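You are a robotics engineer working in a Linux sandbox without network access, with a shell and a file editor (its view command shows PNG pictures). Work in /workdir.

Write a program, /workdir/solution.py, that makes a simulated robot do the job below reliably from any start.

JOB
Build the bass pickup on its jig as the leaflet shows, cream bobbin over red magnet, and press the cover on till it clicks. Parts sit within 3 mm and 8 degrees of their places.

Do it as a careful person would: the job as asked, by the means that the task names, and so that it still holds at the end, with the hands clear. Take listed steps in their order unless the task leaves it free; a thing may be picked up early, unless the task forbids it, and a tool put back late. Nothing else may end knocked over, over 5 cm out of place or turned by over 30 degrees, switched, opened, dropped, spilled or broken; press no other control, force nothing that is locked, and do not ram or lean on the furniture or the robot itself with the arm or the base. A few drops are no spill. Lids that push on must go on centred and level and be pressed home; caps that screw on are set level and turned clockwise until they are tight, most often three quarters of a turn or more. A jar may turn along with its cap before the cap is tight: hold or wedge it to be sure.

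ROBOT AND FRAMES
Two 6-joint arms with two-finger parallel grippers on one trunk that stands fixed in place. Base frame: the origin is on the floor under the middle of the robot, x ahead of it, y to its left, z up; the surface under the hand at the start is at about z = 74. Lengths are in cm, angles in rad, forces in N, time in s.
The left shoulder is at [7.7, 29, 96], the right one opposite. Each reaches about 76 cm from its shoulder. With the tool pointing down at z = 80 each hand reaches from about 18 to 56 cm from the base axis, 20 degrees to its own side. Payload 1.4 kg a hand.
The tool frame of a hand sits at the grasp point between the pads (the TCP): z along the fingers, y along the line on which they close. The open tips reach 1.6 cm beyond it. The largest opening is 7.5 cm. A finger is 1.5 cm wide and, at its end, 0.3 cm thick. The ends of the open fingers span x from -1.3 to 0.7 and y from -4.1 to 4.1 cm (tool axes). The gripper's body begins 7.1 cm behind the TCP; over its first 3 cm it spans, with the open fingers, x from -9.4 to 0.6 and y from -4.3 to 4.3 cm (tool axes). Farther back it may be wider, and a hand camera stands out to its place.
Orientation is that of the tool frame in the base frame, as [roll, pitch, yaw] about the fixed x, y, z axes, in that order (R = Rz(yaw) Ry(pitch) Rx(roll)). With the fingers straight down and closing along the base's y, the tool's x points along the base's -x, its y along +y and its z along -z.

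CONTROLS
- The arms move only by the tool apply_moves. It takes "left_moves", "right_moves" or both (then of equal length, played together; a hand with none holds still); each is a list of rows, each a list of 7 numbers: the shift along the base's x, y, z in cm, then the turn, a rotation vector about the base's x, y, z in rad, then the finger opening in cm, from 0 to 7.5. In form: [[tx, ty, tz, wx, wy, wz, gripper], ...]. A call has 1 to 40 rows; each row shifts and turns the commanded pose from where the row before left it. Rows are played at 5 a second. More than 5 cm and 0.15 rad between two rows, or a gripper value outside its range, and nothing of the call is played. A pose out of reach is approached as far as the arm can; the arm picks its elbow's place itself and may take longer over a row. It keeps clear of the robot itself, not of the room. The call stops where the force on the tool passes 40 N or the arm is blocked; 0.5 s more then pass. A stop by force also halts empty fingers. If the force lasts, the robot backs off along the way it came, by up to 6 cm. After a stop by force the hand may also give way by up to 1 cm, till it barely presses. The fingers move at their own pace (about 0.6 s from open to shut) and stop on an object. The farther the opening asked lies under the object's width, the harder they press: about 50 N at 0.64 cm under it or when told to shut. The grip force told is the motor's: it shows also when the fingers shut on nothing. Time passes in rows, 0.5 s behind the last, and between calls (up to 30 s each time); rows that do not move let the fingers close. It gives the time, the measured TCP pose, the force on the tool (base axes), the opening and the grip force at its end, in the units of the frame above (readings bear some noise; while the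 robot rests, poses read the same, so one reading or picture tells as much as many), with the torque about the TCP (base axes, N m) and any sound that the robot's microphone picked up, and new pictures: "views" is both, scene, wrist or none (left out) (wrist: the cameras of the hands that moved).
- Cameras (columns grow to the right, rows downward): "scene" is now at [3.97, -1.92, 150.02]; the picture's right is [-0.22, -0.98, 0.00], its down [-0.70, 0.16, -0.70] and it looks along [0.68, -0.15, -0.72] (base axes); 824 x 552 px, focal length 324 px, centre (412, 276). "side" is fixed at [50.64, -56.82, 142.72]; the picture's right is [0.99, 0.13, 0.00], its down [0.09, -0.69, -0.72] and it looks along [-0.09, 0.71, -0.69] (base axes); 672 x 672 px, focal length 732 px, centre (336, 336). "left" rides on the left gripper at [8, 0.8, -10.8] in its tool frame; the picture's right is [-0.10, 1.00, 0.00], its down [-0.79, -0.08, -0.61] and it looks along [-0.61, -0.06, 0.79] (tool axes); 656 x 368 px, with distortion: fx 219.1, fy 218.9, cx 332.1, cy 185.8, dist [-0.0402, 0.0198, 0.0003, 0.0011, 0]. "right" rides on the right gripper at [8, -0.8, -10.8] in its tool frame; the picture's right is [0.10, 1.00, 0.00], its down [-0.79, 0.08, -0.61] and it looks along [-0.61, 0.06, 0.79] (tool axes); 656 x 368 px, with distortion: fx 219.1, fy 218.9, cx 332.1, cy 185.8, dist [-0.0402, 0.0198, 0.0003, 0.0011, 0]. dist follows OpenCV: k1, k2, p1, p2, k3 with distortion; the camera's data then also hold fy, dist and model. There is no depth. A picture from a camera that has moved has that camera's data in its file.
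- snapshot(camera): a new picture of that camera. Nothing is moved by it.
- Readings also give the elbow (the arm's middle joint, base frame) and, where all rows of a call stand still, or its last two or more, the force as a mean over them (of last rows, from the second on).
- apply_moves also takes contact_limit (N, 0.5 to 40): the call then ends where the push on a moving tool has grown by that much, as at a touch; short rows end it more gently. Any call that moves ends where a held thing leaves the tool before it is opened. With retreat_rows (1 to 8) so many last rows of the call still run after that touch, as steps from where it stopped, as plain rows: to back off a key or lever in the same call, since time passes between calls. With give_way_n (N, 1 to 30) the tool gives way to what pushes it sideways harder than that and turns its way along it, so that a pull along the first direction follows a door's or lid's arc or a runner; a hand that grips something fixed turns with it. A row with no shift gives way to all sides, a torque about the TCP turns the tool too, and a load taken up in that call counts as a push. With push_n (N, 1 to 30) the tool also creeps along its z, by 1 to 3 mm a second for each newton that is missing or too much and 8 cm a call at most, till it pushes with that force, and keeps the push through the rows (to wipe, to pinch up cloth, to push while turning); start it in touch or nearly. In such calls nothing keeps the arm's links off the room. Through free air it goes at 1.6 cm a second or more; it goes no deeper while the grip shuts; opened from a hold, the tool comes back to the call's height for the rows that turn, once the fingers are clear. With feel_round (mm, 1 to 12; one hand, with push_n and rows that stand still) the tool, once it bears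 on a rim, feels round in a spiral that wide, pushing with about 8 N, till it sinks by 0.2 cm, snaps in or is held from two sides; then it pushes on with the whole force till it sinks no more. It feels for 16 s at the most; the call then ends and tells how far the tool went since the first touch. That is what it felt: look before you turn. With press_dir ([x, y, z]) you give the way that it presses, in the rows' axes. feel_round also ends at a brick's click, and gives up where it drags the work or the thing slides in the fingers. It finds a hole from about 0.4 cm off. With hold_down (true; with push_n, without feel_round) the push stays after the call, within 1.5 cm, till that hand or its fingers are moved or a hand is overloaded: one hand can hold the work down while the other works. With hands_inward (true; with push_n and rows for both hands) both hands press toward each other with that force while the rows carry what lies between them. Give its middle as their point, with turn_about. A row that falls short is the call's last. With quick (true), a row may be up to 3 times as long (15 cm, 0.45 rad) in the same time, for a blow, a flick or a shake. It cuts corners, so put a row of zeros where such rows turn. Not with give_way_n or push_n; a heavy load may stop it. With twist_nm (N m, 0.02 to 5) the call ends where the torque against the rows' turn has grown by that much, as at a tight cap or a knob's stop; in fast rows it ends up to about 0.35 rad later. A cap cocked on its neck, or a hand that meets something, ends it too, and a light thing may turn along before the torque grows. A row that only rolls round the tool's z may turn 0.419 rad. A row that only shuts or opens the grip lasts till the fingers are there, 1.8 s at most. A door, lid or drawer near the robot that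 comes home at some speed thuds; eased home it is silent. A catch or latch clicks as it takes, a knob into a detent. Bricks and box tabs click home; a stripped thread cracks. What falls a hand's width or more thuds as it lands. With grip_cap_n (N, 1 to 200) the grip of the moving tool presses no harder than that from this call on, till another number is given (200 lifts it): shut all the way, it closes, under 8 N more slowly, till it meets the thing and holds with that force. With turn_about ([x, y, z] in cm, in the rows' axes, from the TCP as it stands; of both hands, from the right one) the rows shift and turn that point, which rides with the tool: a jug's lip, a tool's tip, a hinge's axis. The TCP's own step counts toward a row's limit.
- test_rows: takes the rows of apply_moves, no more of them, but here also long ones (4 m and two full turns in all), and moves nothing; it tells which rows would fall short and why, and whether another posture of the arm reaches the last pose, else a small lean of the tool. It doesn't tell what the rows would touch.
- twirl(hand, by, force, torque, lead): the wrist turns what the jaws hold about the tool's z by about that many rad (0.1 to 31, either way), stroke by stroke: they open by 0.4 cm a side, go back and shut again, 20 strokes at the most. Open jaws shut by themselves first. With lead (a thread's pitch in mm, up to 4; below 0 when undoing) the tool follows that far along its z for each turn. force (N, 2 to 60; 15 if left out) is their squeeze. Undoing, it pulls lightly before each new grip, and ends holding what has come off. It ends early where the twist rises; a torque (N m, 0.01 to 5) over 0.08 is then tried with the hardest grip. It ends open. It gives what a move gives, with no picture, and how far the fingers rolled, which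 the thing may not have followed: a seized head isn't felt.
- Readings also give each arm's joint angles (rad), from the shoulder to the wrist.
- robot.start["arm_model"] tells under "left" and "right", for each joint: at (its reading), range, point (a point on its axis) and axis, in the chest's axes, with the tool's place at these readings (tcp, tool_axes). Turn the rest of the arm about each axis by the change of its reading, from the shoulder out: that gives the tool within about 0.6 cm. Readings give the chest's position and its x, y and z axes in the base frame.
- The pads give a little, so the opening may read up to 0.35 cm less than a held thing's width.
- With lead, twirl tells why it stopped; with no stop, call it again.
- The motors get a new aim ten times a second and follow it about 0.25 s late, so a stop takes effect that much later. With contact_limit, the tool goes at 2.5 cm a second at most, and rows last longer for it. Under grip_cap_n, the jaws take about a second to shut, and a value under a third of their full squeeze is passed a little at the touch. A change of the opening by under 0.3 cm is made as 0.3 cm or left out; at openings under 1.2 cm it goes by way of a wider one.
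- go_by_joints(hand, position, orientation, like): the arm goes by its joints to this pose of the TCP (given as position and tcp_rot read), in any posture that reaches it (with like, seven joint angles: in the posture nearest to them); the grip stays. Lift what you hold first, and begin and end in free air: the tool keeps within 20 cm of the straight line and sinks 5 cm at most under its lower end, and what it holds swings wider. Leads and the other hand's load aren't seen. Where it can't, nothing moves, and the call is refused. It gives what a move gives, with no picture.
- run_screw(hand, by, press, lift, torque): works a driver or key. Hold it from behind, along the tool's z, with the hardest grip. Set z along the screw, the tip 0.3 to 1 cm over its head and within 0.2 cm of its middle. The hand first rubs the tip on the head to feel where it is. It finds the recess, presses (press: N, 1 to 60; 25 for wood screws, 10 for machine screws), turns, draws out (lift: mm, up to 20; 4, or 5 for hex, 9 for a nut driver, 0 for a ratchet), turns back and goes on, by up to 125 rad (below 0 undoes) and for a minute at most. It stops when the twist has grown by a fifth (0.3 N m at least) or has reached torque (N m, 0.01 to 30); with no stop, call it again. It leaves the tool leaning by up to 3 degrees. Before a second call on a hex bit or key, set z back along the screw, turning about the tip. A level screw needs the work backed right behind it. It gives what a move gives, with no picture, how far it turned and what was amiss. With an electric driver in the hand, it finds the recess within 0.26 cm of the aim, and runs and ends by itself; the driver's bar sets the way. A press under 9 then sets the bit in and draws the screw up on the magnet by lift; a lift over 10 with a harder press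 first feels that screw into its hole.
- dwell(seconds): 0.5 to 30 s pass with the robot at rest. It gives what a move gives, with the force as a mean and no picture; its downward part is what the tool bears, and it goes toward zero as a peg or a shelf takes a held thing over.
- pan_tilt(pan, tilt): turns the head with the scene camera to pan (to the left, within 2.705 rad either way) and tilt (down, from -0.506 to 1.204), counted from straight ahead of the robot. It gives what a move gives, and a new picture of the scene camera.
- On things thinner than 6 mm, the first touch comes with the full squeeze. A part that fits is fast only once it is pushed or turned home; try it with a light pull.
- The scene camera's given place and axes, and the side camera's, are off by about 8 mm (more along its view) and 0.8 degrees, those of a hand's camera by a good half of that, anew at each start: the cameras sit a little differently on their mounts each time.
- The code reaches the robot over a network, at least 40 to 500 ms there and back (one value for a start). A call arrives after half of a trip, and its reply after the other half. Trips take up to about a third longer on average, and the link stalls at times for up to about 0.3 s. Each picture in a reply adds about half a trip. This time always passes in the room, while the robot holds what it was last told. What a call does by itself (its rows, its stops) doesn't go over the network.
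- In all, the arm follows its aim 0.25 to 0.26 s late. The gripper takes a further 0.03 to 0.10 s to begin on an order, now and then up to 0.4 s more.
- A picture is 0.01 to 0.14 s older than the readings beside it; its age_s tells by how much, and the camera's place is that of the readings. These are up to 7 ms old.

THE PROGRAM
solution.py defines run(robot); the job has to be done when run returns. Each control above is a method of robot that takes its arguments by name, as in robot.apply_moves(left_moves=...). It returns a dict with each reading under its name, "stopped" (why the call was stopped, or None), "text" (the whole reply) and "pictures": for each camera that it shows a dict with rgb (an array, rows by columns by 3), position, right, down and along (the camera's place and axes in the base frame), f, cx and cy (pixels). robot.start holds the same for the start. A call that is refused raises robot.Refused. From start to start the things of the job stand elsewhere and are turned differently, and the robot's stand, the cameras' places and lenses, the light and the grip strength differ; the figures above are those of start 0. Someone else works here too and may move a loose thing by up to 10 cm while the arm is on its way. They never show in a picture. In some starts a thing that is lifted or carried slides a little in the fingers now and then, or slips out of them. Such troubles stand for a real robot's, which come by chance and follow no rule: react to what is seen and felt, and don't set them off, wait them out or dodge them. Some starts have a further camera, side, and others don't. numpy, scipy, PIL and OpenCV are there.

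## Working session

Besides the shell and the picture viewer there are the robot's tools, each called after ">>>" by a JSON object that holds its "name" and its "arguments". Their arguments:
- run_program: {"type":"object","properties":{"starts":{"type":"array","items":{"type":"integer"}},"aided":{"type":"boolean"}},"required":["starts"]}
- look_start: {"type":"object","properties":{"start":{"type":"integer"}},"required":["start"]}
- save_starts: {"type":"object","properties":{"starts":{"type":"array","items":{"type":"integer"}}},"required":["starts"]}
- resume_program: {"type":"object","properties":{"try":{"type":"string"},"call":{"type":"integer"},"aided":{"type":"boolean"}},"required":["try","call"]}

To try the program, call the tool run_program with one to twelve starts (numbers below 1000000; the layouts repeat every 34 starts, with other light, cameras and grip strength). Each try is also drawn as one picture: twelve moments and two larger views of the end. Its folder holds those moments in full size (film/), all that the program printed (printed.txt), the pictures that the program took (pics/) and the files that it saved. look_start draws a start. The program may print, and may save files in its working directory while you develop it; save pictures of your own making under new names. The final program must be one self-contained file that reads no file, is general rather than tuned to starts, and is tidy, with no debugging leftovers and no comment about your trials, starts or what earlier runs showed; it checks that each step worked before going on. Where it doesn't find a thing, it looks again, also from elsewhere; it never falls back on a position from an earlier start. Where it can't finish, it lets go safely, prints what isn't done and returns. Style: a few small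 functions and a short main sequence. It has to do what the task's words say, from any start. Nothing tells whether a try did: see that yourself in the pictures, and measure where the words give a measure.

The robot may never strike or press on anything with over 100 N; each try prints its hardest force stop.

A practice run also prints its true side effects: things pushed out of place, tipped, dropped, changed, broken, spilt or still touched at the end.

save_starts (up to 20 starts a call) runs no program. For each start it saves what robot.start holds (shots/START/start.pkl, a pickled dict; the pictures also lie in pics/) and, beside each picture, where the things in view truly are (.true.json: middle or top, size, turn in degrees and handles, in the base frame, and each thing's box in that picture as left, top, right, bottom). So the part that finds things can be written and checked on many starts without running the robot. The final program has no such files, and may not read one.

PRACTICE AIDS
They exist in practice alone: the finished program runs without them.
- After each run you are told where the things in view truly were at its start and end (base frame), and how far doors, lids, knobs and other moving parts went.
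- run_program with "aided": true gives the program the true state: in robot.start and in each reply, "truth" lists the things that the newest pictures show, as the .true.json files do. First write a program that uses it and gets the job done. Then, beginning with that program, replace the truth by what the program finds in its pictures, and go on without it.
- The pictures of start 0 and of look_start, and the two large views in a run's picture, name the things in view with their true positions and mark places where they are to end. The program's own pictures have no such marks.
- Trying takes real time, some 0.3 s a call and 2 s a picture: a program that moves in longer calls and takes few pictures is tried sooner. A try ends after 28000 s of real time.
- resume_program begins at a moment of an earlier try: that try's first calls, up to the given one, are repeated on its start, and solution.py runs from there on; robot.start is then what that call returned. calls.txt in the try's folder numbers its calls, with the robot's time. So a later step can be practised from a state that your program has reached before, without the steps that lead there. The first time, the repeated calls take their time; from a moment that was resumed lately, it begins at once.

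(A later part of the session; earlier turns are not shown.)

```bash
cd /workdir; ls; ls runs | tail -5; cat runs/010_start0/trace.txt | cut -c1-220; echo ------; cat runs/010_start15/trace.txt | cut -c1-220
```

```text
__pycache__
ba.pkl
ba.py
cams.pkl
dev
err.pkl
fing.py
fing2.py
fv.pkl
geo.py
kin.py
m0.png
m1.png
mk.sh
mont.py
pics
runs
shots
sim0.py
solution.py
src
start0
t1.py
t2.py
t3.py
t4.py
t5.py
t6.py
t7.py
t8.py
tl.py
009_start15
009_start29
009_start3
010_start0
010_start15
[5 14s]   fit r fingers:0.78/86 eye[-0.65  0.15  0.5   0.21 -0.19 -0.35]
[5 14s]   fit r jig:0.78/166 hand[-0.23 -0.51 -0.03 -0.2  -0.09 -3.12]
[6 18s]   fit r plate:0.44/112 hand[-0.34 -0.09 -0.04 -0.47  0.43 -0.06] plate[ 0.3   0.23  0.2   0.09  0.   -0.1 ]
[7 21s]   fit r jig:0.22/2 plate:0.40/112 hand[-0.22 -0.02 -0.09 -0.03  0.13  0.09] plate[-0.   -0.21 -0.09 -0.    0.05 -0.16]
[8 24s] settle [-0.09 -0.05 -0.08 -0.29  0.16 -0.  ]
[9 26s]   fit r jig:0.61/9 plate:0.43/104 hand[-0.04 -0.04 -0.07  0.01 -0.    0.03] plate[-0.06 -0.27 -0.06  0.02  0.33  0.14]
[9 26s] closed 4.89 49.6 [ 0.01  0.17 -0.12 -0.1   0.03  0.02]
[10 27s]   fit r jig:0.02/3 plate:0.44/104 hand[-0.02  0.03  0.01  0.04  0.01  0.04] plate[-0.02 -0.01  0.02  0.16 -0.12 -0.04]
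[11 29s]   fit r jig:0.66/97 plate:0.16/104 hand[-0.06 -0.02  0.04 -0.12  0.14  0.15] plate[-0.04  0.01 -0.03  0.13  0.01 -0.06]
[11 29s] hover [ 0.31 -0.2   3.35 -0.75 -0.03 -0.21]
[12 32s]   fit r jig:0.71/110 plate:0.19/104 hand[-0.08  0.13  0.01 -0.28 -0.16  0.08] plate[-0.01 -0.   -0.04  0.24 -0.42 -0.34]
[12 32s] hover [-0.09 -0.11  1.51 -0.7  -0.07 -0.06]
[13 35s]   fit r jig:0.72/113 plate:0.20/103 hand[ 0.    0.02 -0.03  0.   -0.07 -0.02] plate[ 0.02 -0.16 -0.14  1.25  0.27  1.08]
[13 35s] hover [-0.01 -0.03  0.94 -0.27  0.27  0.07]
[15 42s]   fit r jig:0.72/112 plate:0.28/107 hand[ 0.03  0.01  0.09  0.09 -0.11 -0.01] plate[ 0.14  0.1   0.1  -0.63  0.7  -1.49]
[15 42s] LAND (0, 0) [ 0.24  0.27  1.5   0.9  -0.33 -0.36] [-1.3, -1.0, 5.0]
[18 50s]   fit r jig:0.71/111 plate:0.21/107 hand[ 0.02 -0.    0.02  0.07 -0.06  0.03] plate[-0.1   0.06 -0.14 -1.23  0.   -0.55]
[18 50s] LAND (0, 0) [ 0.09  0.13  1.51  0.44 -0.23 -0.18] [-3.9, -1.9, 4.8]
[21 58s]   fit r jig:0.73/110 plate:0.24/105 hand[-0.03 -0.02 -0.05 -0.04  0.08 -0.08] plate[ 0.02  0.02 -0.05 -0.39 -0.51 -0.01]
[21 58s] LAND (0, 0) [-0.02  0.13  1.5   1.06  0.23 -0.09] [1.6, 0.4, 6.7]
[24 65s]   fit r jig:0.70/112 plate:0.29/107 hand[ 0.01 -0.01  0.03  0.01 -0.04 -0.  ] plate[ 0.15  0.14  0.09 -1.19  0.8  -1.59]
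[24 65s] LAND (0.1, 0) [ 0.27  0.27  1.5   1.1  -0.3   0.23] [0.6, 0.4, 4.0]
[27 73s]   fit r jig:0.72/112 plate:0.26/107 hand[-0.02  0.02  0.02 -0.03 -0.01  0.06] plate[ 0.13  0.11  0.09 -0.56  0.13 -1.8 ]
[27 73s] LAND (-0.1, 0) [ 0.    0.19  1.5   0.66 -0.13 -0.18] [-0.8, -1.4, 6.6]
[30 81s]   fit r jig:0.74/110 plate:0.30/102 hand[ 0.06 -0.02 -0.   -0.03 -0.07 -0.04] plate[ 0.15 -0.19 -0.01  4.37  0.43 -0.45]
[30 81s] LAND (0, 0.1) [ 0.03  0.23  1.5   0.85 -0.08 -0.04] [-2.7, -1.0, 4.0]
[33 89s]   fit r jig:0.69/131 plate:0.33/102 hand[-0.04  0.01 -0.06  0.12  0.08  0.06] plate[ 0.05 -0.3   0.04  0.19  0.26  0.4 ]
[33 89s] LAND (0, -0.1) [-0.   -0.05  0.61  0.84  0.09  0.09] [1.9, 0.1, 3.8]
[36 97s]   fit r jig:0.70/117 plate:0.27/108 hand[ 0.02 -0.    0.04  0.04 -0.03 -0.06] plate[-0.02  0.1   0.23 -2.17  2.11  1.74]
[36 97s] LAND (0.2, 0) [ 0.66  0.26  1.51  1.11 -0.71 -0.21] [0.2, 0.0, 5.7]
[39 104s]   fit r jig:0.73/110 plate:0.27/106 hand[-0.03  0.04  0.01 -0.11 -0.04 -0.04] plate[ 0.2  -0.19  0.12  1.17  2.32 -0.97]
[39 104s] LAND (-0.2, 0) [-0.3   0.11  1.49  0.49 -0.05 -0.05] [-0.2, -1.2, 5.5]
[42 112s]   fit r jig:0.69/116 plate:0.38/103 hand[ 0.14 -0.16  0.    0.01 -0.1  -0.15] plate[ 0.26 -0.17  0.14  2.81 -0.87  0.57]
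[42 112s] LAND (0, 0.2) [ 0.18  0.29  1.49  1.19 -0.23  0.1 ] [-5.9, -2.2, 4.3]
[45 120s]   fit r jig:0.71/121 plate:0.28/106 hand[-0.14  0.14 -0.05  0.03  0.14  0.21] plate[-0.09  0.12  0.1  -3.98 -0.75  2.22]
[45 120s] LAND (0, -0.2) [ 0.01 -0.04  0.62  0.25 -0.21  0.29] [2.5, 0.9, 4.2]
[48 128s]   fit r jig:0.73/115 plate:0.25/92 hand[ 0.01 -0.01  0.02 -0.04 -0.01 -0.01] plate[-0.21  0.03 -0.22  0.42  0.66 -0.22]
[48 128s] LAND (0, 0) [ 0.28  0.01  0.92  0.39 -0.31 -0.08] [0.1, -0.6, 3.1]
[51 136s]   fit r jig:0.70/135 plate:0.27/95 hand[ 0.01 -0.    0.01  0.01 -0.02  0.02] plate[ 0.23 -0.02  0.22  1.04 -0.25 -0.02]
[51 136s] pre (0.2, 0) [0.29 0.02 0.9  0.54 0.11 0.02]
[52 152s]   ! apply_moves None the right tool went since the first touch: [0.01, 0.0, -0.05]
[52 152s]   fit r jig:0.68/134 plate:0.30/96 hand[ 0.08 -0.16  0.03  0.1   0.13 -0.27] plate[ 0.26  0.01  0.2   0.57  1.56 -0.42]
[52 152s] FEEL [ 0.3   0.05  0.85  2.1  -0.06  0.17] [2.9, 0.0, 7.4]
[53 154s] after [  0.56  33.76  48.14 -80.09   1.32  -4.61]
[57 166s]   fit r jig:0.73/115 plate:0.28/93 hand[ 0.08 -0.03  0.03 -0.08 -0.16 -0.  ] plate[-0.2   0.03 -0.3   0.16  0.22 -0.23]
[57 166s] pre (0, 0.2) [ 0.26  0.03  0.87  0.13 -0.37  0.01]
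[58 183s]   ! apply_moves None the right tool went since the first touch: [0.01, 0.02, -0.01]
[58 183s]   fit r jig:0.69/123 plate:0.24/94 hand[ 0.03 -0.08 -0.04 -0.04 -0.07 -0.01] plate[-0.31  0.01 -0.06 -0.2   0.64 -0.39]
[58 183s] FEEL [ 0.27  0.06  0.86  0.79 -0.52  0.06] [4.1, -0.4, 8.5]
[59 184s] after [  0.81  30.06  55.12 -79.81   4.52  -1.72]
[63 197s]   fit r jig:0.69/116 plate:0.24/94 hand[ 0.2   0.09  0.05  0.14 -0.43 -0.02] plate[-0.08  0.12 -0.25  2.04 -0.48  0.31]
[63 197s] pre (-0.2, -0.2) [ 0.25  0.01  0.89  0.51 -0.85  0.26]
[64 214s]   ! apply_moves None the right tool went since the first touch: [0.05, 0.0, -0.04]
[64 214s]   fit r jig:0.71/133 plate:0.27/95 hand[-0.02 -0.05  0.01  0.07  0.12 -0.09] plate[ 0.2  -0.11  0.05 -0.21  1.96 -0.13]
[64 214s] FEEL [ 0.3   0.03  0.86  1.19 -0.48  0.77] [4.9, 1.2, 7.5]
[65 215s] after [  -0.08   14.83   86.57 -113.58    1.35    1.22]
[69 228s]   fit r jig:0.71/115 plate:0.25/93 hand[ 0.11  0.03  0.05 -0.03 -0.33  0.07] plate[-0.3   0.08 -0.06  0.61 -0.29  1.07]
[69 228s] pre (0, 0) [ 0.26  0.03  0.87  0.22 -0.44  0.49]
[70 243s]   ! apply_moves stopped in row 2 (right hand): the force on the tool passed its limit at 40 N (the readings are from after the stop); the commanded pose is now the measured one the right tool went since the fir
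[70 243s]   fit r jig:0.73/127 plate:0.27/91 hand[-0.35 -0.03 -0.25 -0.27  0.74  0.08] plate[ 0.12  0.09  0.22 -2.16 -1.5   3.01]
[70 243s] FEEL [ 0.06  0.09  0.88 -0.1   0.88  1.16] [-0.9, 0.2, 0.4]
[71 244s]   ! apply_moves None stops so far: 1, the hardest at 40 N
[71 244s] after [ -0.44  11.96  52.25 -42.98  -0.79  -2.27]
[72 247s]   ! apply_moves None stops so far: 1, the hardest at 40 N
[73 250s]   ! apply_moves None stops so far: 1, the hardest at 40 N
------
[5 15s]   fit r fingers:0.84/86 eye[ 0.24  0.08  0.07 -0.51  0.25  0.16]
[5 15s]   fit r jig:0.89/167 hand[-1.08  0.27  0.09 -0.15 -1.75  0.03]
[6 19s]   fit r plate:0.64/112 hand[ 0.01  0.01 -0.02 -0.23 -0.09 -0.13] plate[ 0.15  0.04  0.18  0.08  0.05 -0.11]
[7 23s]   fit r jig:0.90/11 plate:0.63/112 hand[-0.17  0.14 -0.02 -0.04 -0.09  0.2 ] plate[ 0.1  -0.09 -0.01  0.06  0.01 -0.  ]
[8 26s] settle [-0.27 -0.31 -0.35 -0.49  0.46 -0.15]
[9 29s] settle [ 0.21  0.09  0.15  0.17 -0.35  0.1 ]
[10 32s] settle [-0.   -0.01  0.01 -0.05  0.08  0.05]
[11 34s]   fit r jig:0.88/14 plate:0.58/106 hand[ 0.02 -0.04 -0.02 -0.03 -0.05  0.03] plate[ 0.04 -0.01 -0.02 -0.16 -0.    0.06]
[11 34s] closed 4.91 59.2 [ 0.01  0.01 -0.02  0.03 -0.07  0.19]
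[12 35s]   fit r jig:0.92/14 plate:0.63/106 hand[-0.03 -0.08 -0.1  -0.16  0.05  0.01] plate[-0.02 -0.    0.01 -0.06 -0.14  0.01]
[13 38s]   fit r jig:0.83/129 plate:0.64/106 hand[ 0.1   0.02  0.12  0.02 -0.21 -0.02] plate[-0.    0.    0.01  0.01 -0.02 -0.06]
[13 38s] hover [ 0.4   0.16  3.51 -0.27 -0.88 -0.51]
[14 41s]   fit r jig:0.85/121 plate:0.59/106 hand[-0.08  0.06 -0.02 -0.06 -0.09  0.04] plate[ 0.01  0.01 -0.02 -0.01  0.04 -0.03]
[14 41s] hover [-0.27 -0.13  1.05 -0.78  0.25  0.08]
[15 44s]   fit r jig:0.83/123 plate:0.60/106 hand[-0.01  0.   -0.01 -0.01 -0.06 -0.  ] plate[ 0.   -0.   -0.    0.11 -0.01 -0.05]
[15 44s] hover [-0.15  0.04  1.37 -0.21  0.25  0.1 ]
[17 51s]   fit r jig:0.76/138 plate:0.53/106 hand[ 0.01  0.02  0.05  0.1  -0.06  0.05] plate[-0.01  0.    0.    0.08 -0.08 -0.01]
[17 51s] LAND (0, 0) [-0.01 -0.06  0.44  0.19  0.16 -0.07] [-2.9, -0.5, 1.0]
[20 60s]   fit r jig:0.83/124 plate:0.59/106 hand[ 0.02  0.02  0.01 -0.03 -0.06 -0.01] plate[ 0.01  0.   -0.01 -0.09  0.31 -0.  ]
[20 60s] LAND (0, 0) [ 0.04  0.14  0.94 -0.26 -0.06  0.2 ] [-3.1, -0.2, 4.5]
[23 68s]   fit r jig:0.83/125 plate:0.57/106 hand[-0.01 -0.   -0.03  0.02  0.03 -0.01] plate[-0.   -0.    0.   -0.01  0.47 -0.07]
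[23 68s] LAND (0, 0) [-0.1   0.13  0.94 -0.31  0.25  0.21] [2.4, -0.2, 2.0]
[26 76s]   fit r jig:0.75/140 plate:0.54/106 hand[-0.01 -0.    0.    0.    0.04 -0.03] plate[-0.01 -0.    0.01  0.1  -0.16  0.02]
[26 76s] LAND (0.1, 0) [-0.01 -0.06  0.46  0.14  0.35 -0.07] [-1.0, 1.3, 0.3]
[29 84s]   fit r jig:0.77/138 plate:0.55/106 hand[ 0.05 -0.07  0.02  0.02 -0.03 -0.05] plate[ 0.01  0.   -0.   -0.06  0.18  0.03]
[29 84s] LAND (-0.1, 0) [ 0.01 -0.07  0.43 -0.21  0.08  0.34] [-2.1, 0.3, 1.2]
[32 92s]   fit r jig:0.84/123 plate:0.57/106 hand[-0.02  0.06  0.   -0.02 -0.04  0.08] plate[-0.    0.   -0.01  0.01  0.59 -0.05]
[32 92s] LAND (0, 0.1) [-0.12  0.08  0.94 -0.23  0.21  0.13] [0.7, -0.1, 4.2]
[35 101s]   fit r jig:0.75/139 plate:0.56/106 hand[-0.01  0.01 -0.05 -0.    0.02  0.04] plate[-0.01 -0.01  0.    0.07 -0.02  0.03]
[35 101s] LAND (0, -0.1) [ 0.   -0.07  0.44  0.16 -0.05  0.22] [0.9, 0.1, 2.8]
[38 109s]   fit r jig:0.80/119 plate:0.60/106 hand[-0.01  0.    0.06  0.01 -0.   -0.07] plate[ 0.02  0.01 -0.04 -0.12  0.24  0.02]
[38 109s] LAND (0.2, 0) [ 0.14  0.03  0.97 -0.06  0.33  0.08] [-0.2, 0.5, 4.2]
[41 117s]   fit r jig:0.84/123 plate:0.58/106 hand[ 0.01 -0.    0.   -0.04 -0.05  0.02] plate[-0.01 -0.    0.02 -0.01  0.41  0.03]
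[41 117s] LAND (-0.2, 0) [-0.3   0.11  0.94 -0.26  0.12 -0.01] [0.8, 0.3, 4.1]
[44 125s]   fit r jig:0.82/120 plate:0.63/106 hand[ 0.   -0.04 -0.02 -0.03  0.01  0.  ] plate[-0.   -0.   -0.01 -0.    0.32  0.03]
[44 125s] LAND (0, 0.2) [ 0.12  0.18  0.94 -0.21  0.01 -0.12] [1.4, -0.2, 4.6]
[47 134s]   fit r jig:0.76/130 plate:0.57/106 hand[0.   0.03 0.   0.11 0.02 0.02] plate[-0.01 -0.    0.02  0.12 -0.   -0.05]
[47 134s] LAND (0, -0.2) [-0.01 -0.06  0.45  0.16 -0.06  0.15] [-1.8, 0.1, 1.7]
[50 142s]   fit r jig:0.74/141 plate:0.57/106 hand[-0.01 -0.02  0.02 -0.06  0.   -0.01] plate[-0.02  0.    0.01  0.04 -0.16 -0.02]
[50 142s] LAND (0, 0) [-0.01 -0.04  0.45 -0.13 -0.    0.07] [-5.7, -1.0, 1.9]
[53 150s]   fit r jig:0.82/119 plate:0.62/106 hand[ 0.   -0.01 -0.01 -0.05 -0.01  0.01] plate[ 0.02  0.   -0.02 -0.12  0.47  0.02]
[53 150s] pre (0.2, 0) [ 0.15  0.05  0.94 -0.13  0.3   0.1 ]
[54 168s]   ! apply_moves None the right tool went since the first touch: [0.33, -0.09, -0.07]
[54 168s]   fit r jig:0.80/124 plate:0.36/105 hand[ 0.01  0.16  0.13  0.4  -0.09  0.16] plate[-0.11 -0.   -0.09 -0.05  0.72  0.18]
[54 168s] FEEL [ 0.54  0.06  0.92  5.1  -3.14  0.95] [0.4, 0.6, 7.0]
[55 169s] after [ 1.09 33.69 37.56 -1.2  23.27 -4.77]
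[59 182s]   fit r jig:0.80/133 plate:0.41/107 hand[-0.02 -0.12 -0.04 -0.21  0.05 -0.14] plate[-0.06  0.    0.04 -0.18  0.4  -0.02]
[59 182s] pre (0, 0.2) [-0.74 -0.21  0.53 -1.58  1.59 -0.14]
[60 199s]   ! apply_moves None the right tool went since the first touch: [0.07, 0.01, 0.01]
[60 199s]   fit r jig:0.80/120 plate:0.37/105 hand[ 0.08 -0.17 -0.03  0.01  0.03 -0.15] plate[-0.07  0.   -0.07 -0.09  1.13 -0.02]
[60 199s] FEEL [-0.69 -0.17  0.55 -0.21  2.18  0.34] [-2.4, -1.8, 7.8]
[61 200s] after [ -3.48  32.72  48.59 -73.4   -1.64 -11.22]
[65 214s]   fit r jig:0.77/139 plate:0.41/106 hand[-0.07  0.16 -0.05 -0.02  0.    0.18] plate[-0.07 -0.    0.08  0.11  0.84 -0.05]
[65 214s] pre (-0.2, -0.2) [-0.03  0.13  0.46 -1.   -0.31 -0.05]
[66 231s]   ! apply_moves None the right tool went since the first touch: [0.04, 0.01, 0.05]
[66 231s]   fit r jig:0.76/129 plate:0.40/106 hand[ 0.14 -0.16  0.07 -0.01 -0.02 -0.25] plate[-0.02  0.    0.05  0.08  0.41 -0.09]
[66 231s] FEEL [ 0.03  0.16  0.51  0.15 -1.67  0.81] [2.6, 1.1, 6.1]
[67 232s] after [ -1.3   34.25  49.79 -84.4    0.22  -5.39]
[71 246s]   fit r jig:0.78/133 plate:0.39/107 hand[-0.14  0.14 -0.04 -0.05  0.05  0.23] plate[-0.05  0.01  0.06 -0.15  0.61  0.09]
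[71 246s] pre (0, 0) [-0.59 -0.32  0.49 -0.87  1.06  0.01]
[72 263s]   ! apply_moves None the right tool went since the first touch: [0.1, -0.11, 0.01]
[72 263s]   fit r jig:0.79/120 plate:0.40/107 hand[ 0.28 -0.34  0.01 -0.08 -0.19 -0.4 ] plate[-0.04 -0.06 -0.11  0.92  0.55  0.09]
[72 263s] FEEL [-0.39 -0.46  0.62 -0.48 -2.   -1.52] [-0.1, -4.4, 5.6]
[73 264s] after [ 15.89  32.31  49.97 -40.09  -3.8  -17.34]
```

```bash
cd /workdir; wc src/*.py dev/*.py; cat src/a_geom.py src/b_vision.py
```

```text
  160   947  6270 src/a_geom.py
  197  1438 10516 src/b_vision.py
  149   913  7240 src/c_arm.py
   66   364  3298 src/d_job.py
   27    53  1317 dev/e1.py
   40    71  1554 dev/e2.py
   19    34  1010 dev/e3.py
   33    78  1731 dev/e4.py
   27    30  1221 dev/e5.py
   31   214  1751 dev/hook.py
   21    53  1061 dev/kin0.py
   31    77  1530 dev/lib0.py
   82   216  4706 dev/vis0.py
   30    82  2159 dev/x1.py
   35    58  2187 dev/x2.py
  948  4628 47551 total
"""Builds a bass pickup on its jig with two soft-jointed arms.

The parts are found by colour and measured by fitting their edges in the hand
cameras' pictures. Every grasp and every placing is checked, and tried again
where it has failed. Lengths are in cm; poses are 4 x 4 matrices.
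"""
from itertools import product

import cv2
import numpy as np
from numpy.linalg import inv, norm
from scipy.linalg import block_diag
from scipy.spatial import ConvexHull
from scipy.spatial.transform import Rotation

TABLE = 74.0
UP = np.array([0.0, 0.0, 1.0])
RNG = np.random.default_rng(0)


# ---------------------------------------------------------------- geometry

def unit(v):
    return v / np.maximum(norm(v, axis=-1, keepdims=True), 1e-12)


def pose(place=(0, 0, 0), turn=(0, 0, 0)):
    """A pose from a place and a rotation matrix or vector."""
    turn = np.array(turn, float)
    T = np.eye(4)
    T[:3, :3] = turn if turn.ndim == 2 else cv2.Rodrigues(turn)[0]
    T[:3, 3] = place
    return T


def spin(axis, degrees):
    return pose(turn=np.eye(3)[axis] * np.radians(degrees))


def level(x, y, z, yaw):
    return pose((x, y, z)) @ spin(2, yaw)


def heading(T):
    return np.degrees(np.arctan2(T[1, 0], T[0, 0]))


def apply(T, points):
    return np.asarray(points) @ T[:3, :3].T + T[:3, 3]


def nudge(T, step):
    """T shifted by step[:3] and turned by step[3:] about its own origin."""
    moved = pose(turn=step[3:]) @ T
    moved[:3, 3] = T[:3, 3] + step[:3]
    return moved


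def gap(A, B):
    """The step that nudges A onto B."""
    turn = Rotation.from_matrix(B[:3, :3] @ A[:3, :3].T).as_rotvec()
    return np.r_[B[:3, 3] - A[:3, 3], turn]


def doubt(*sd):
    """A pose covariance from three deviations in cm and three in degrees."""
    return np.diag(np.r_[sd[:3], np.radians(sd[3:])] ** 2)


# ------------------------------------------------------------------ shapes
# An edge sample is a row: point, direction, the normals of the two faces that
# meet there, and a radius where it stands for the side of a rod.

def line(a, b, count, face=UP, other=None, radius=0.0):
    a, b = np.array(a, float), np.array(b, float)
    along = np.linspace(0, 1, count + 2)[1:-1]
    rest = np.r_[unit(b - a), face, face if other is None else other, radius]
    return np.c_[a + np.outer(along, b - a), np.tile(rest, (count, 1))]


def arc(x, y, z, radius, count, start=0.0, span=360.0, foot=False):
    angle = np.radians(start + span * (np.arange(count) + 0.5) / count)
    out = np.c_[np.cos(angle), np.sin(angle), 0 * angle]
    face = out if foot else 0 * out + UP
    return np.c_[radius * out + (x, y, z), np.cross(UP, out), face, face, 0 * angle]


def outline(length, width, z, radius=0.0, y=0.0, foot=False, pitch=0.4):
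    """The rim of a rounded rectangle: a top face, or the foot of its walls."""
    rows = []
    for k, (sx, sy) in enumerate([(1, 1), (-1, 1), (-1, -1), (1, -1)]):
        corner = np.array([sx * (length / 2 - radius), y + sy * (width / 2 - radius), z])
        out = spin(2, 90 * k)[:3, 0]
        run = (length if k % 2 else width) - 2 * radius
        end = corner + radius * out
        rows.append(line(end - run * np.cross(UP, out), end, round(run / pitch), out if foot else UP))
        if radius:
            rows.append(arc(*corner, radius, round(5 * radius), 90 * k, 90, foot))
    return np.vstack(rows)


def rod(x, y, z0, z1, radius, count):
    return np.vstack([line((x, y, z0), (x, y, z1), count, radius=s * radius) for s in (1, -1)])


def block(length, width, z0, z1, x=0.0, y=0.0):
    return np.array(list(product((x - length / 2, x + length / 2), (y - width / 2, y + width / 2), (z0, z1))))


def bar_edges(size):
    rows = []
    for axis, sa, sb in product(range(3), (1, -1), (1, -1)):
        along, a, b = np.roll(np.eye(3), -axis, 0)
        middle, half = (sa * a + sb * b) * size / 2, along * size / 2
        rows.append(line(middle - half, middle + half, max(2, round(size[axis] / 0.4)), sa * a, sb * b))
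    return np.vstack(rows)


def plate_edges():
    rows = []
    for sx, sy in product((1, -1), repeat=2):
        rim = np.array([(0, 2.5), (4.66, 2.5), (4.66, 0.81), (5.5, 0.51)]) * (sx, sy)
        rows += [line((*a, 0.125), (*b, 0.125), n) for a, b, n in zip(rim, rim[1:], (11, 5, 2))]
        rows += [rod(3.9 * sx, 1.1 * sy, 0.2, 1.25, 0.15, 3), arc(5.2 * sx, 0, 0.125, 0.23, 4, 90 - 90 * sy, 180)]
    return np.vstack(rows)


def finger_edges(opening):
    rows = []
    for s in (1, -1):
        path = np.array([(-3.333, 0, -2.5), (-0.709, 0, 1.315), (0.706, 0, 1.315), (0.706, 0.234, 1.315),
                         (0.706, 0.708, -1.355), (0.706, 2.2, -4.916)])
        path[:, 1] = s * (path[:, 1] + opening / 2)
        rows += [line(a, b, n, (1, 0, 0)) for a, b, n in zip(path, path[1:], (16, 0, 1, 10, 16))]
    return np.vstack(rows)


def finger_hulls(opening):
    cuts = [(1.32, -0.71, 0.24), (-1.36, -2.55, 0.71), (-4.9, -4.6, 2.2), (-7.0, -6.0, 2.8)]
    return [np.array([(x, s * (opening / 2 + y), z) for z, back, thick in pair
                      for x, y in ((0.71, 0), (0.71, thick), (back, 0), (back, 0.2))])
            for s in (1, -1) for pair in (cuts[:2], cuts[1:])]


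POLE_X = 1.95 * np.array([-1.5, -0.5, 0.5, 1.5])
GRIPPER_BODY = block(10.1, 11.0, -11.0, -6.9, x=-4.35)
SIZES = dict(jig=(15, 9.6, 2.0), tray=(14, 7, 1.15), plate=(9.3, 5.0, 0.25), magnet=(7.2, 1.2, 0.6),
             bobbin=(8.6, 2.1, 1.2), cover=(9.15, 4.83, 2.1), pole=(0.95, 0.95, 1.8))
EDGES = dict(
    jig=[outline(15, 9.6, 1, 0.5, pitch=0.5)]
    + [e for s in (1, -1) for e in (outline(3.4, 1.29, 1, y=3.72 * s), arc(-6.6 * s, 3.6 * s, 1, 0.35, 8),
                                    rod(5.2 * s, 0, 1.1, 1.8, 0.195, 3))],
    tray=[outline(14, 7, 0.575, 0.4, pitch=0.5)],
    plate=[plate_edges()],
    magnet=[bar_edges(np.array(SIZES["magnet"]))],
    bobbin=[outline(8.6, 2.11, 0.6, 0.85)] + [arc(x, 0, 0.6, 0.485, 12) for x in POLE_X]
    + [arc(x, 0, 0.6, 0.17, 6) for x in (3.9, -3.9)],
    cover=[outline(9.15, 4.83, 1.05, 0.77), outline(9.15, 4.83, -1.05, 0.77, foot=True)]
    + [arc(x, y, 1.05, 0.527, 10) for x, y in product(POLE_X, (1.1, -1.1))],
    pole=[rod(0, 0, -0.85, 0.85, 0.475, 8), arc(0, 0, 0.9, 0.44, 14), arc(0, 0, -0.87, 0.46, 14, foot=True)])


# ------------------------------------------------------------------ vision

# Colour against the bench's wood: brightness, red over green, green over blue.
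COLOURS = dict(jig=(0.5, -0.24, -0.13), tray=(0.0, -0.6, -0.7), plate=(-0.05, -0.12, 0.41),
               red=(-0.35, 0.72, -0.33), blue=(-0.2, -0.6, -0.92), cream=(0.68, -0.35, -0.38),
               black=(-0.55, -0.24, -0.4), cover=(-0.8, -0.28, -0.41), amplifier=(-0.55, 0.36, -0.36))


class Body:
    """A pose and its covariance, in the bench's frame or in that of the hand that holds it."""

    def __init__(self, edges=None, hull=None, holder=None):
        self.pose, self.cov = np.eye(4), np.zeros((6, 6))
        self.edges, self.hull, self.holder = edges, hull, holder
        self.match, self.seen = 0.0, 0


class Thing(Body):
    def __init__(self, name, kind):
        self.name, self.kind, self.size = name, kind, np.array(SIZES[kind], float)
        super().__init__(np.vstack(EDGES[kind]), block(*self.size[:2], -self.size[2] / 2, self.size[2] / 2))


class View:
    """One picture with its lens, and the camera's pose as the robot reads it."""

    def __init__(self, shot):
        self.focal = np.array([shot["f"], shot.get("fy", shot["f"])])
        self.centre = np.array([shot["cx"], shot["cy"]])
        self.lens = np.array(shot.get("dist", [0] * 5), float)
        axes = np.array([shot["right"], shot["down"], shot["along"]]).T
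        self.pose = pose(shot["position"], Rotation.from_matrix(axes).as_matrix())
        self.image = cv2.GaussianBlur(np.asarray(shot["rgb"], np.float32), (0, 0), 0.6)

    def project(self, points):
        x, y = (points[:, :2] / np.maximum(points[:, 2:], 0.5)).T
        k1, k2, p1, p2 = self.lens[:4]
        r = np.minimum(x * x + y * y, 5)
        k = 1 + k1 * r + k2 * r * r
        bent = np.c_[x * k + 2 * p1 * x * y + p2 * (r + 2 * x * x), y * k + 2 * p2 * x * y + p1 * (r + 2 * y * y)]
        return bent * self.focal + self.centre

    def inside(self, pixels):
        return ((pixels > 3) & (pixels < np.array(self.image.shape[1::-1]) - 4)).all(-1)

    def sample(self, pixels):
        return cv2.remap(self.image, pixels.astype(np.float32), None, cv2.INTER_CUBIC, borderMode=cv2.BORDER_REPLICATE)

    def tints(self, pixels):
        """Colours at these pixels, relative to the wood in the picture."""
        axes = np.array([[1 / 3, 1, 0], [1 / 3, -1, 1], [1 / 3, 0, -1]])
        every = np.log(self.image[::3, ::3].reshape(-1, 3) + 8) @ axes
        wood = (abs(every[:, 1] - 0.43) < 0.17) & (abs(every[:, 2] - 0.58) < 0.27) & (every[:, 0] > 4.2)
        usual = np.median(every[wood], 0) if wood.sum() > 200 else (4.85, 0.42, 0.58)
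        return np.log(np.maximum(self.sample(pixels), 0) + 8) @ axes - usual


def hidden(points, hull):
    """Which of these points, in the camera's frame, lie behind the convex hull."""
    planes = ConvexHull(hull).equations
    rate = points @ planes[:, :3].T
    depth = -planes[:, 3] / np.where(abs(rate) < 1e-9, 1e-9, rate)
    enter, leave = np.where(rate < 0, depth, -9).max(1), np.where(rate >= 0, depth, 9).min(1)
    return (enter < leave) & (enter < 0.99) & (leave > 0)


def likeness(tints, name):
    colour = np.array(COLOURS[name])
    leeway = np.r_[0.25 if colour[0] > 0.4 else 0.45, np.full(2, 0.06 + 0.22 * norm(colour[1:]))]
    return np.exp(-0.5 * (((tints - colour) / leeway) ** 2).sum(-1))


def find(view, camera, thing, middle, reach, hulls=()):
    """The best level pose of a thing by colour and outline, near middle, and its score."""
    cell = 0.2
    rise = 0 if thing.kind in ("magnet", "cover") else thing.size[2] / 2
    ticks = np.arange(-reach - 6, reach + 6, cell)
    grid = np.stack(np.meshgrid(ticks, ticks, [rise], indexing="ij"), -1)[:, :, 0] + middle
    points = apply(inv(camera), grid.reshape(-1, 3))
    pixels = view.project(points)
    seen = view.inside(pixels) & (points[:, 2] > 2)
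    for hull in hulls:
        seen[seen] = ~hidden(points[seen], hull)
    alike = likeness(view.tints(pixels.reshape(len(ticks), -1, 2)), thing.name)
    alike = np.where(seen.reshape(alike.shape), np.minimum(2 * alike, 1), 0.3).astype(np.float32)
    away = norm(grid[..., :2] - middle[:2], axis=-1)
    handicap = np.where(away > reach, 9, 0.1 * away / reach)
    half = int(thing.size[0] / 2 / cell) + 12
    u, v = np.mgrid[-half:half + 1, -half:half + 1] * cell
    best = (-9, None)
    for yaw in np.arange(0, 180, 3):
        c, s = np.cos(np.radians(yaw)), np.sin(np.radians(yaw))
        beyond = np.maximum(abs(c * u + s * v) - thing.size[0] / 2, abs(c * v - s * u) - thing.size[1] / 2)
        core = np.clip(0.5 - beyond / cell, 0, 1)
        ring = np.clip(0.5 - (beyond - 0.9) / cell, 0, 1) - core
        score = cv2.filter2D(alike, -1, core / core.sum() - ring / ring.sum()) - handicap
        at = np.unravel_index(score.argmax(), score.shape)
        if score[at] > best[0]:
            best = (score[at], level(*grid[at][:2], middle[2], yaw))
    return best[1], best[0]


def trace(view, edges, T):
    """Camera points, pixels and picture normals of edge samples, and which face the camera."""
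    points, along = apply(T, edges[:, :3]), edges[:, 3:6] @ T[:3, :3].T
    points = points + edges[:, 12:] * unit(np.cross(along, points))
    pixels = view.project(points)
    run = view.project(points + 0.01 * along) - pixels
    sight = unit(points) @ T[:3, :3]
    facing = np.minimum((edges[:, 6:9] * sight).sum(1), (edges[:, 9:12] * sight).sum(1)) < -0.12
    facing = np.where(edges[:, 12] != 0, norm(np.cross(edges[:, 3:6], sight), axis=1) > 0.4, facing)
    return points, pixels, unit(np.c_[run[:, 1], -run[:, 0]]), facing & (points[:, 2] > 2) & view.inside(pixels)


def edge_peaks(view, pixels, normals, radius):
    """The four strongest picture edges along each normal: offsets in pixels and weights."""
    steps = np.arange(-radius - 1.5, radius + 1.6, 0.5)
    path = pixels[:, None] + steps[None, :, None] * normals[:, None]
    side = 0.8 * np.c_[-normals[:, 1], normals[:, 0]][:, None]
    one, two = view.sample(path + side), view.sample(path - side)
    slope = norm((one + two)[:, 2:] - (one + two)[:, :-2], axis=2) / 2
    strength = np.maximum(slope - 0.5 * norm(one - two, axis=2)[:, 1:-1], 0)[:, 1:-1]
    a, b, c = slope[:, :-2], slope[:, 1:-1], slope[:, 2:]
    weight = ((b > a) & (b >= c)) * strength ** 1.5 / (strength ** 1.5 + 40)
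    offset = steps[2:-2] + 0.25 * np.clip((a - c) / np.minimum(a - 2 * b + c, -1e-6), -1, 1)
    top = np.argsort(-weight, 1)[:, :4]
    return np.take_along_axis(offset, top, 1), np.take_along_axis(weight, top, 1)


def align(slopes, offsets, weights, prior, home, starts, widths):
    """From many starts, the step that lays most samples on picture edges."""
    steps = starts
    for width in widths:
        near = weights * np.exp(-0.5 * ((offsets - (steps @ slopes.T)[..., None]) / width) ** 2)
        share = near / (near.sum(2, keepdims=True) + 0.25) / (width + 0.15) ** 2
        info = (slopes.T * share.sum(2)[:, None]) @ slopes + prior
        steps = np.linalg.solve(info, ((share * offsets).sum(2) @ slopes + prior @ home)[..., None])[..., 0]
    match = (weights * np.exp(-0.5 * ((offsets - (steps @ slopes.T)[..., None]) / 0.7) ** 2)).max(2)
    best = (match.sum(1) - 0.25 * (((steps - home) @ prior) * (steps - home)).sum(1)).argmax()
    return steps[best], inv(info[best]), match[best]


def fit(view, hand, things, blockers, free, guesses=None):
    """Fit the things' edges in a hand's picture by moving the free estimates within their doubt.

    Returns the new pose and covariance of each free estimate, and sets each thing's match.
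    """
    def in_camera(x, which):
        moved = {e: nudge(e.pose, step) for e, step in zip(free, x.reshape(-1, 6))}
        to_camera = inv(moved.get(hand.eye, hand.eye.pose))
        from_bench = to_camera @ inv(moved.get(hand, hand.pose))
        return [(to_camera if t.holder is hand else from_bench) @ moved.get(t, t.pose) for t in which]

    def pixels_at(x):
        return np.vstack([trace(view, t.edges, T)[1] for t, T in zip(things, in_camera(x, things))])

    def linearise(x):
        traces = [trace(view, t.edges, T) for t, T in zip(things, in_camera(x, things))]
        points, pixels, normals, seen = map(np.concatenate, zip(*traces))
        for blocker, T in zip(blockers, in_camera(x, blockers)):
            test = seen & np.repeat([t is not blocker for t in things], counts)
            seen[test] = ~hidden(points[test], apply(T, blocker.hull))
        moves = np.stack([pixels_at(x + d) - pixels for d in 1e-5 * np.eye(len(x))], -1) / 1e-5
        return pixels, normals, seen, moves

    counts = [len(t.edges) for t in things]
    cov = block_diag(*[e.cov for e in free]) + 1e-9 * np.eye(6 * len(free))
    x, prior, spread = np.zeros(len(cov)), inv(cov), cov
    for _ in range(3 if guesses else 0):
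        pixels, _, _, moves = linearise(x)
        base = inv(hand.pose @ hand.eye.pose)
        aims = [trace(view, t.edges, base @ guesses.get(t, t.pose))[1] for t in things]
        use = np.repeat([t in guesses for t in things], counts) & view.inside(np.vstack(aims))
        A, b = moves[use].reshape(-1, len(x)), (np.vstack(aims) - pixels)[use].ravel()
        trust = 0.25 * len(guesses) / max(use.sum(), 1)
        spread = inv(trust * A.T @ A + prior)
        x = x + spread @ (trust * A.T @ b - prior @ x)
    for scale, tries, widths in ((1, 80, (3, 3, 2, 2, 1.4, 1, 0.8)), (0.35, 30, (1.5, 1.2, 1, 0.8, 0.7)),
                                 (0, 1, (0.9, 0.7, 0.6, 0.5)), (0, 1, (0.6, 0.5, 0.5))):
        pixels, normals, seen, moves = linearise(x)
        if seen.sum() < 5:
            match, result = np.zeros(seen.sum()), cov
            break
        slopes = np.einsum("ni,nid->nd", normals[seen], moves[seen])
        starts = scale * RNG.standard_normal((tries, len(x))) @ np.linalg.cholesky(spread).T
        starts[0] = 0
        radius = np.clip(2.5 * (starts @ slopes.T).std(), 3, 16)
        step, result, match = align(slopes, *edge_peaks(view, pixels[seen], normals[seen], radius),
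                                    prior, -x, starts, widths)
        x = x + step
    owner = np.repeat(np.arange(len(things)), counts)[seen]
    for k, thing in enumerate(things):
        thing.seen = (owner == k).sum()
        thing.match = match[owner == k].sum() / max(thing.seen, 8)
    return {e: (nudge(e.pose, x[6 * k:6 * k + 6]), result[6 * k:6 * k + 6, 6 * k:6 * k + 6]) for k, e in enumerate(free)}
```

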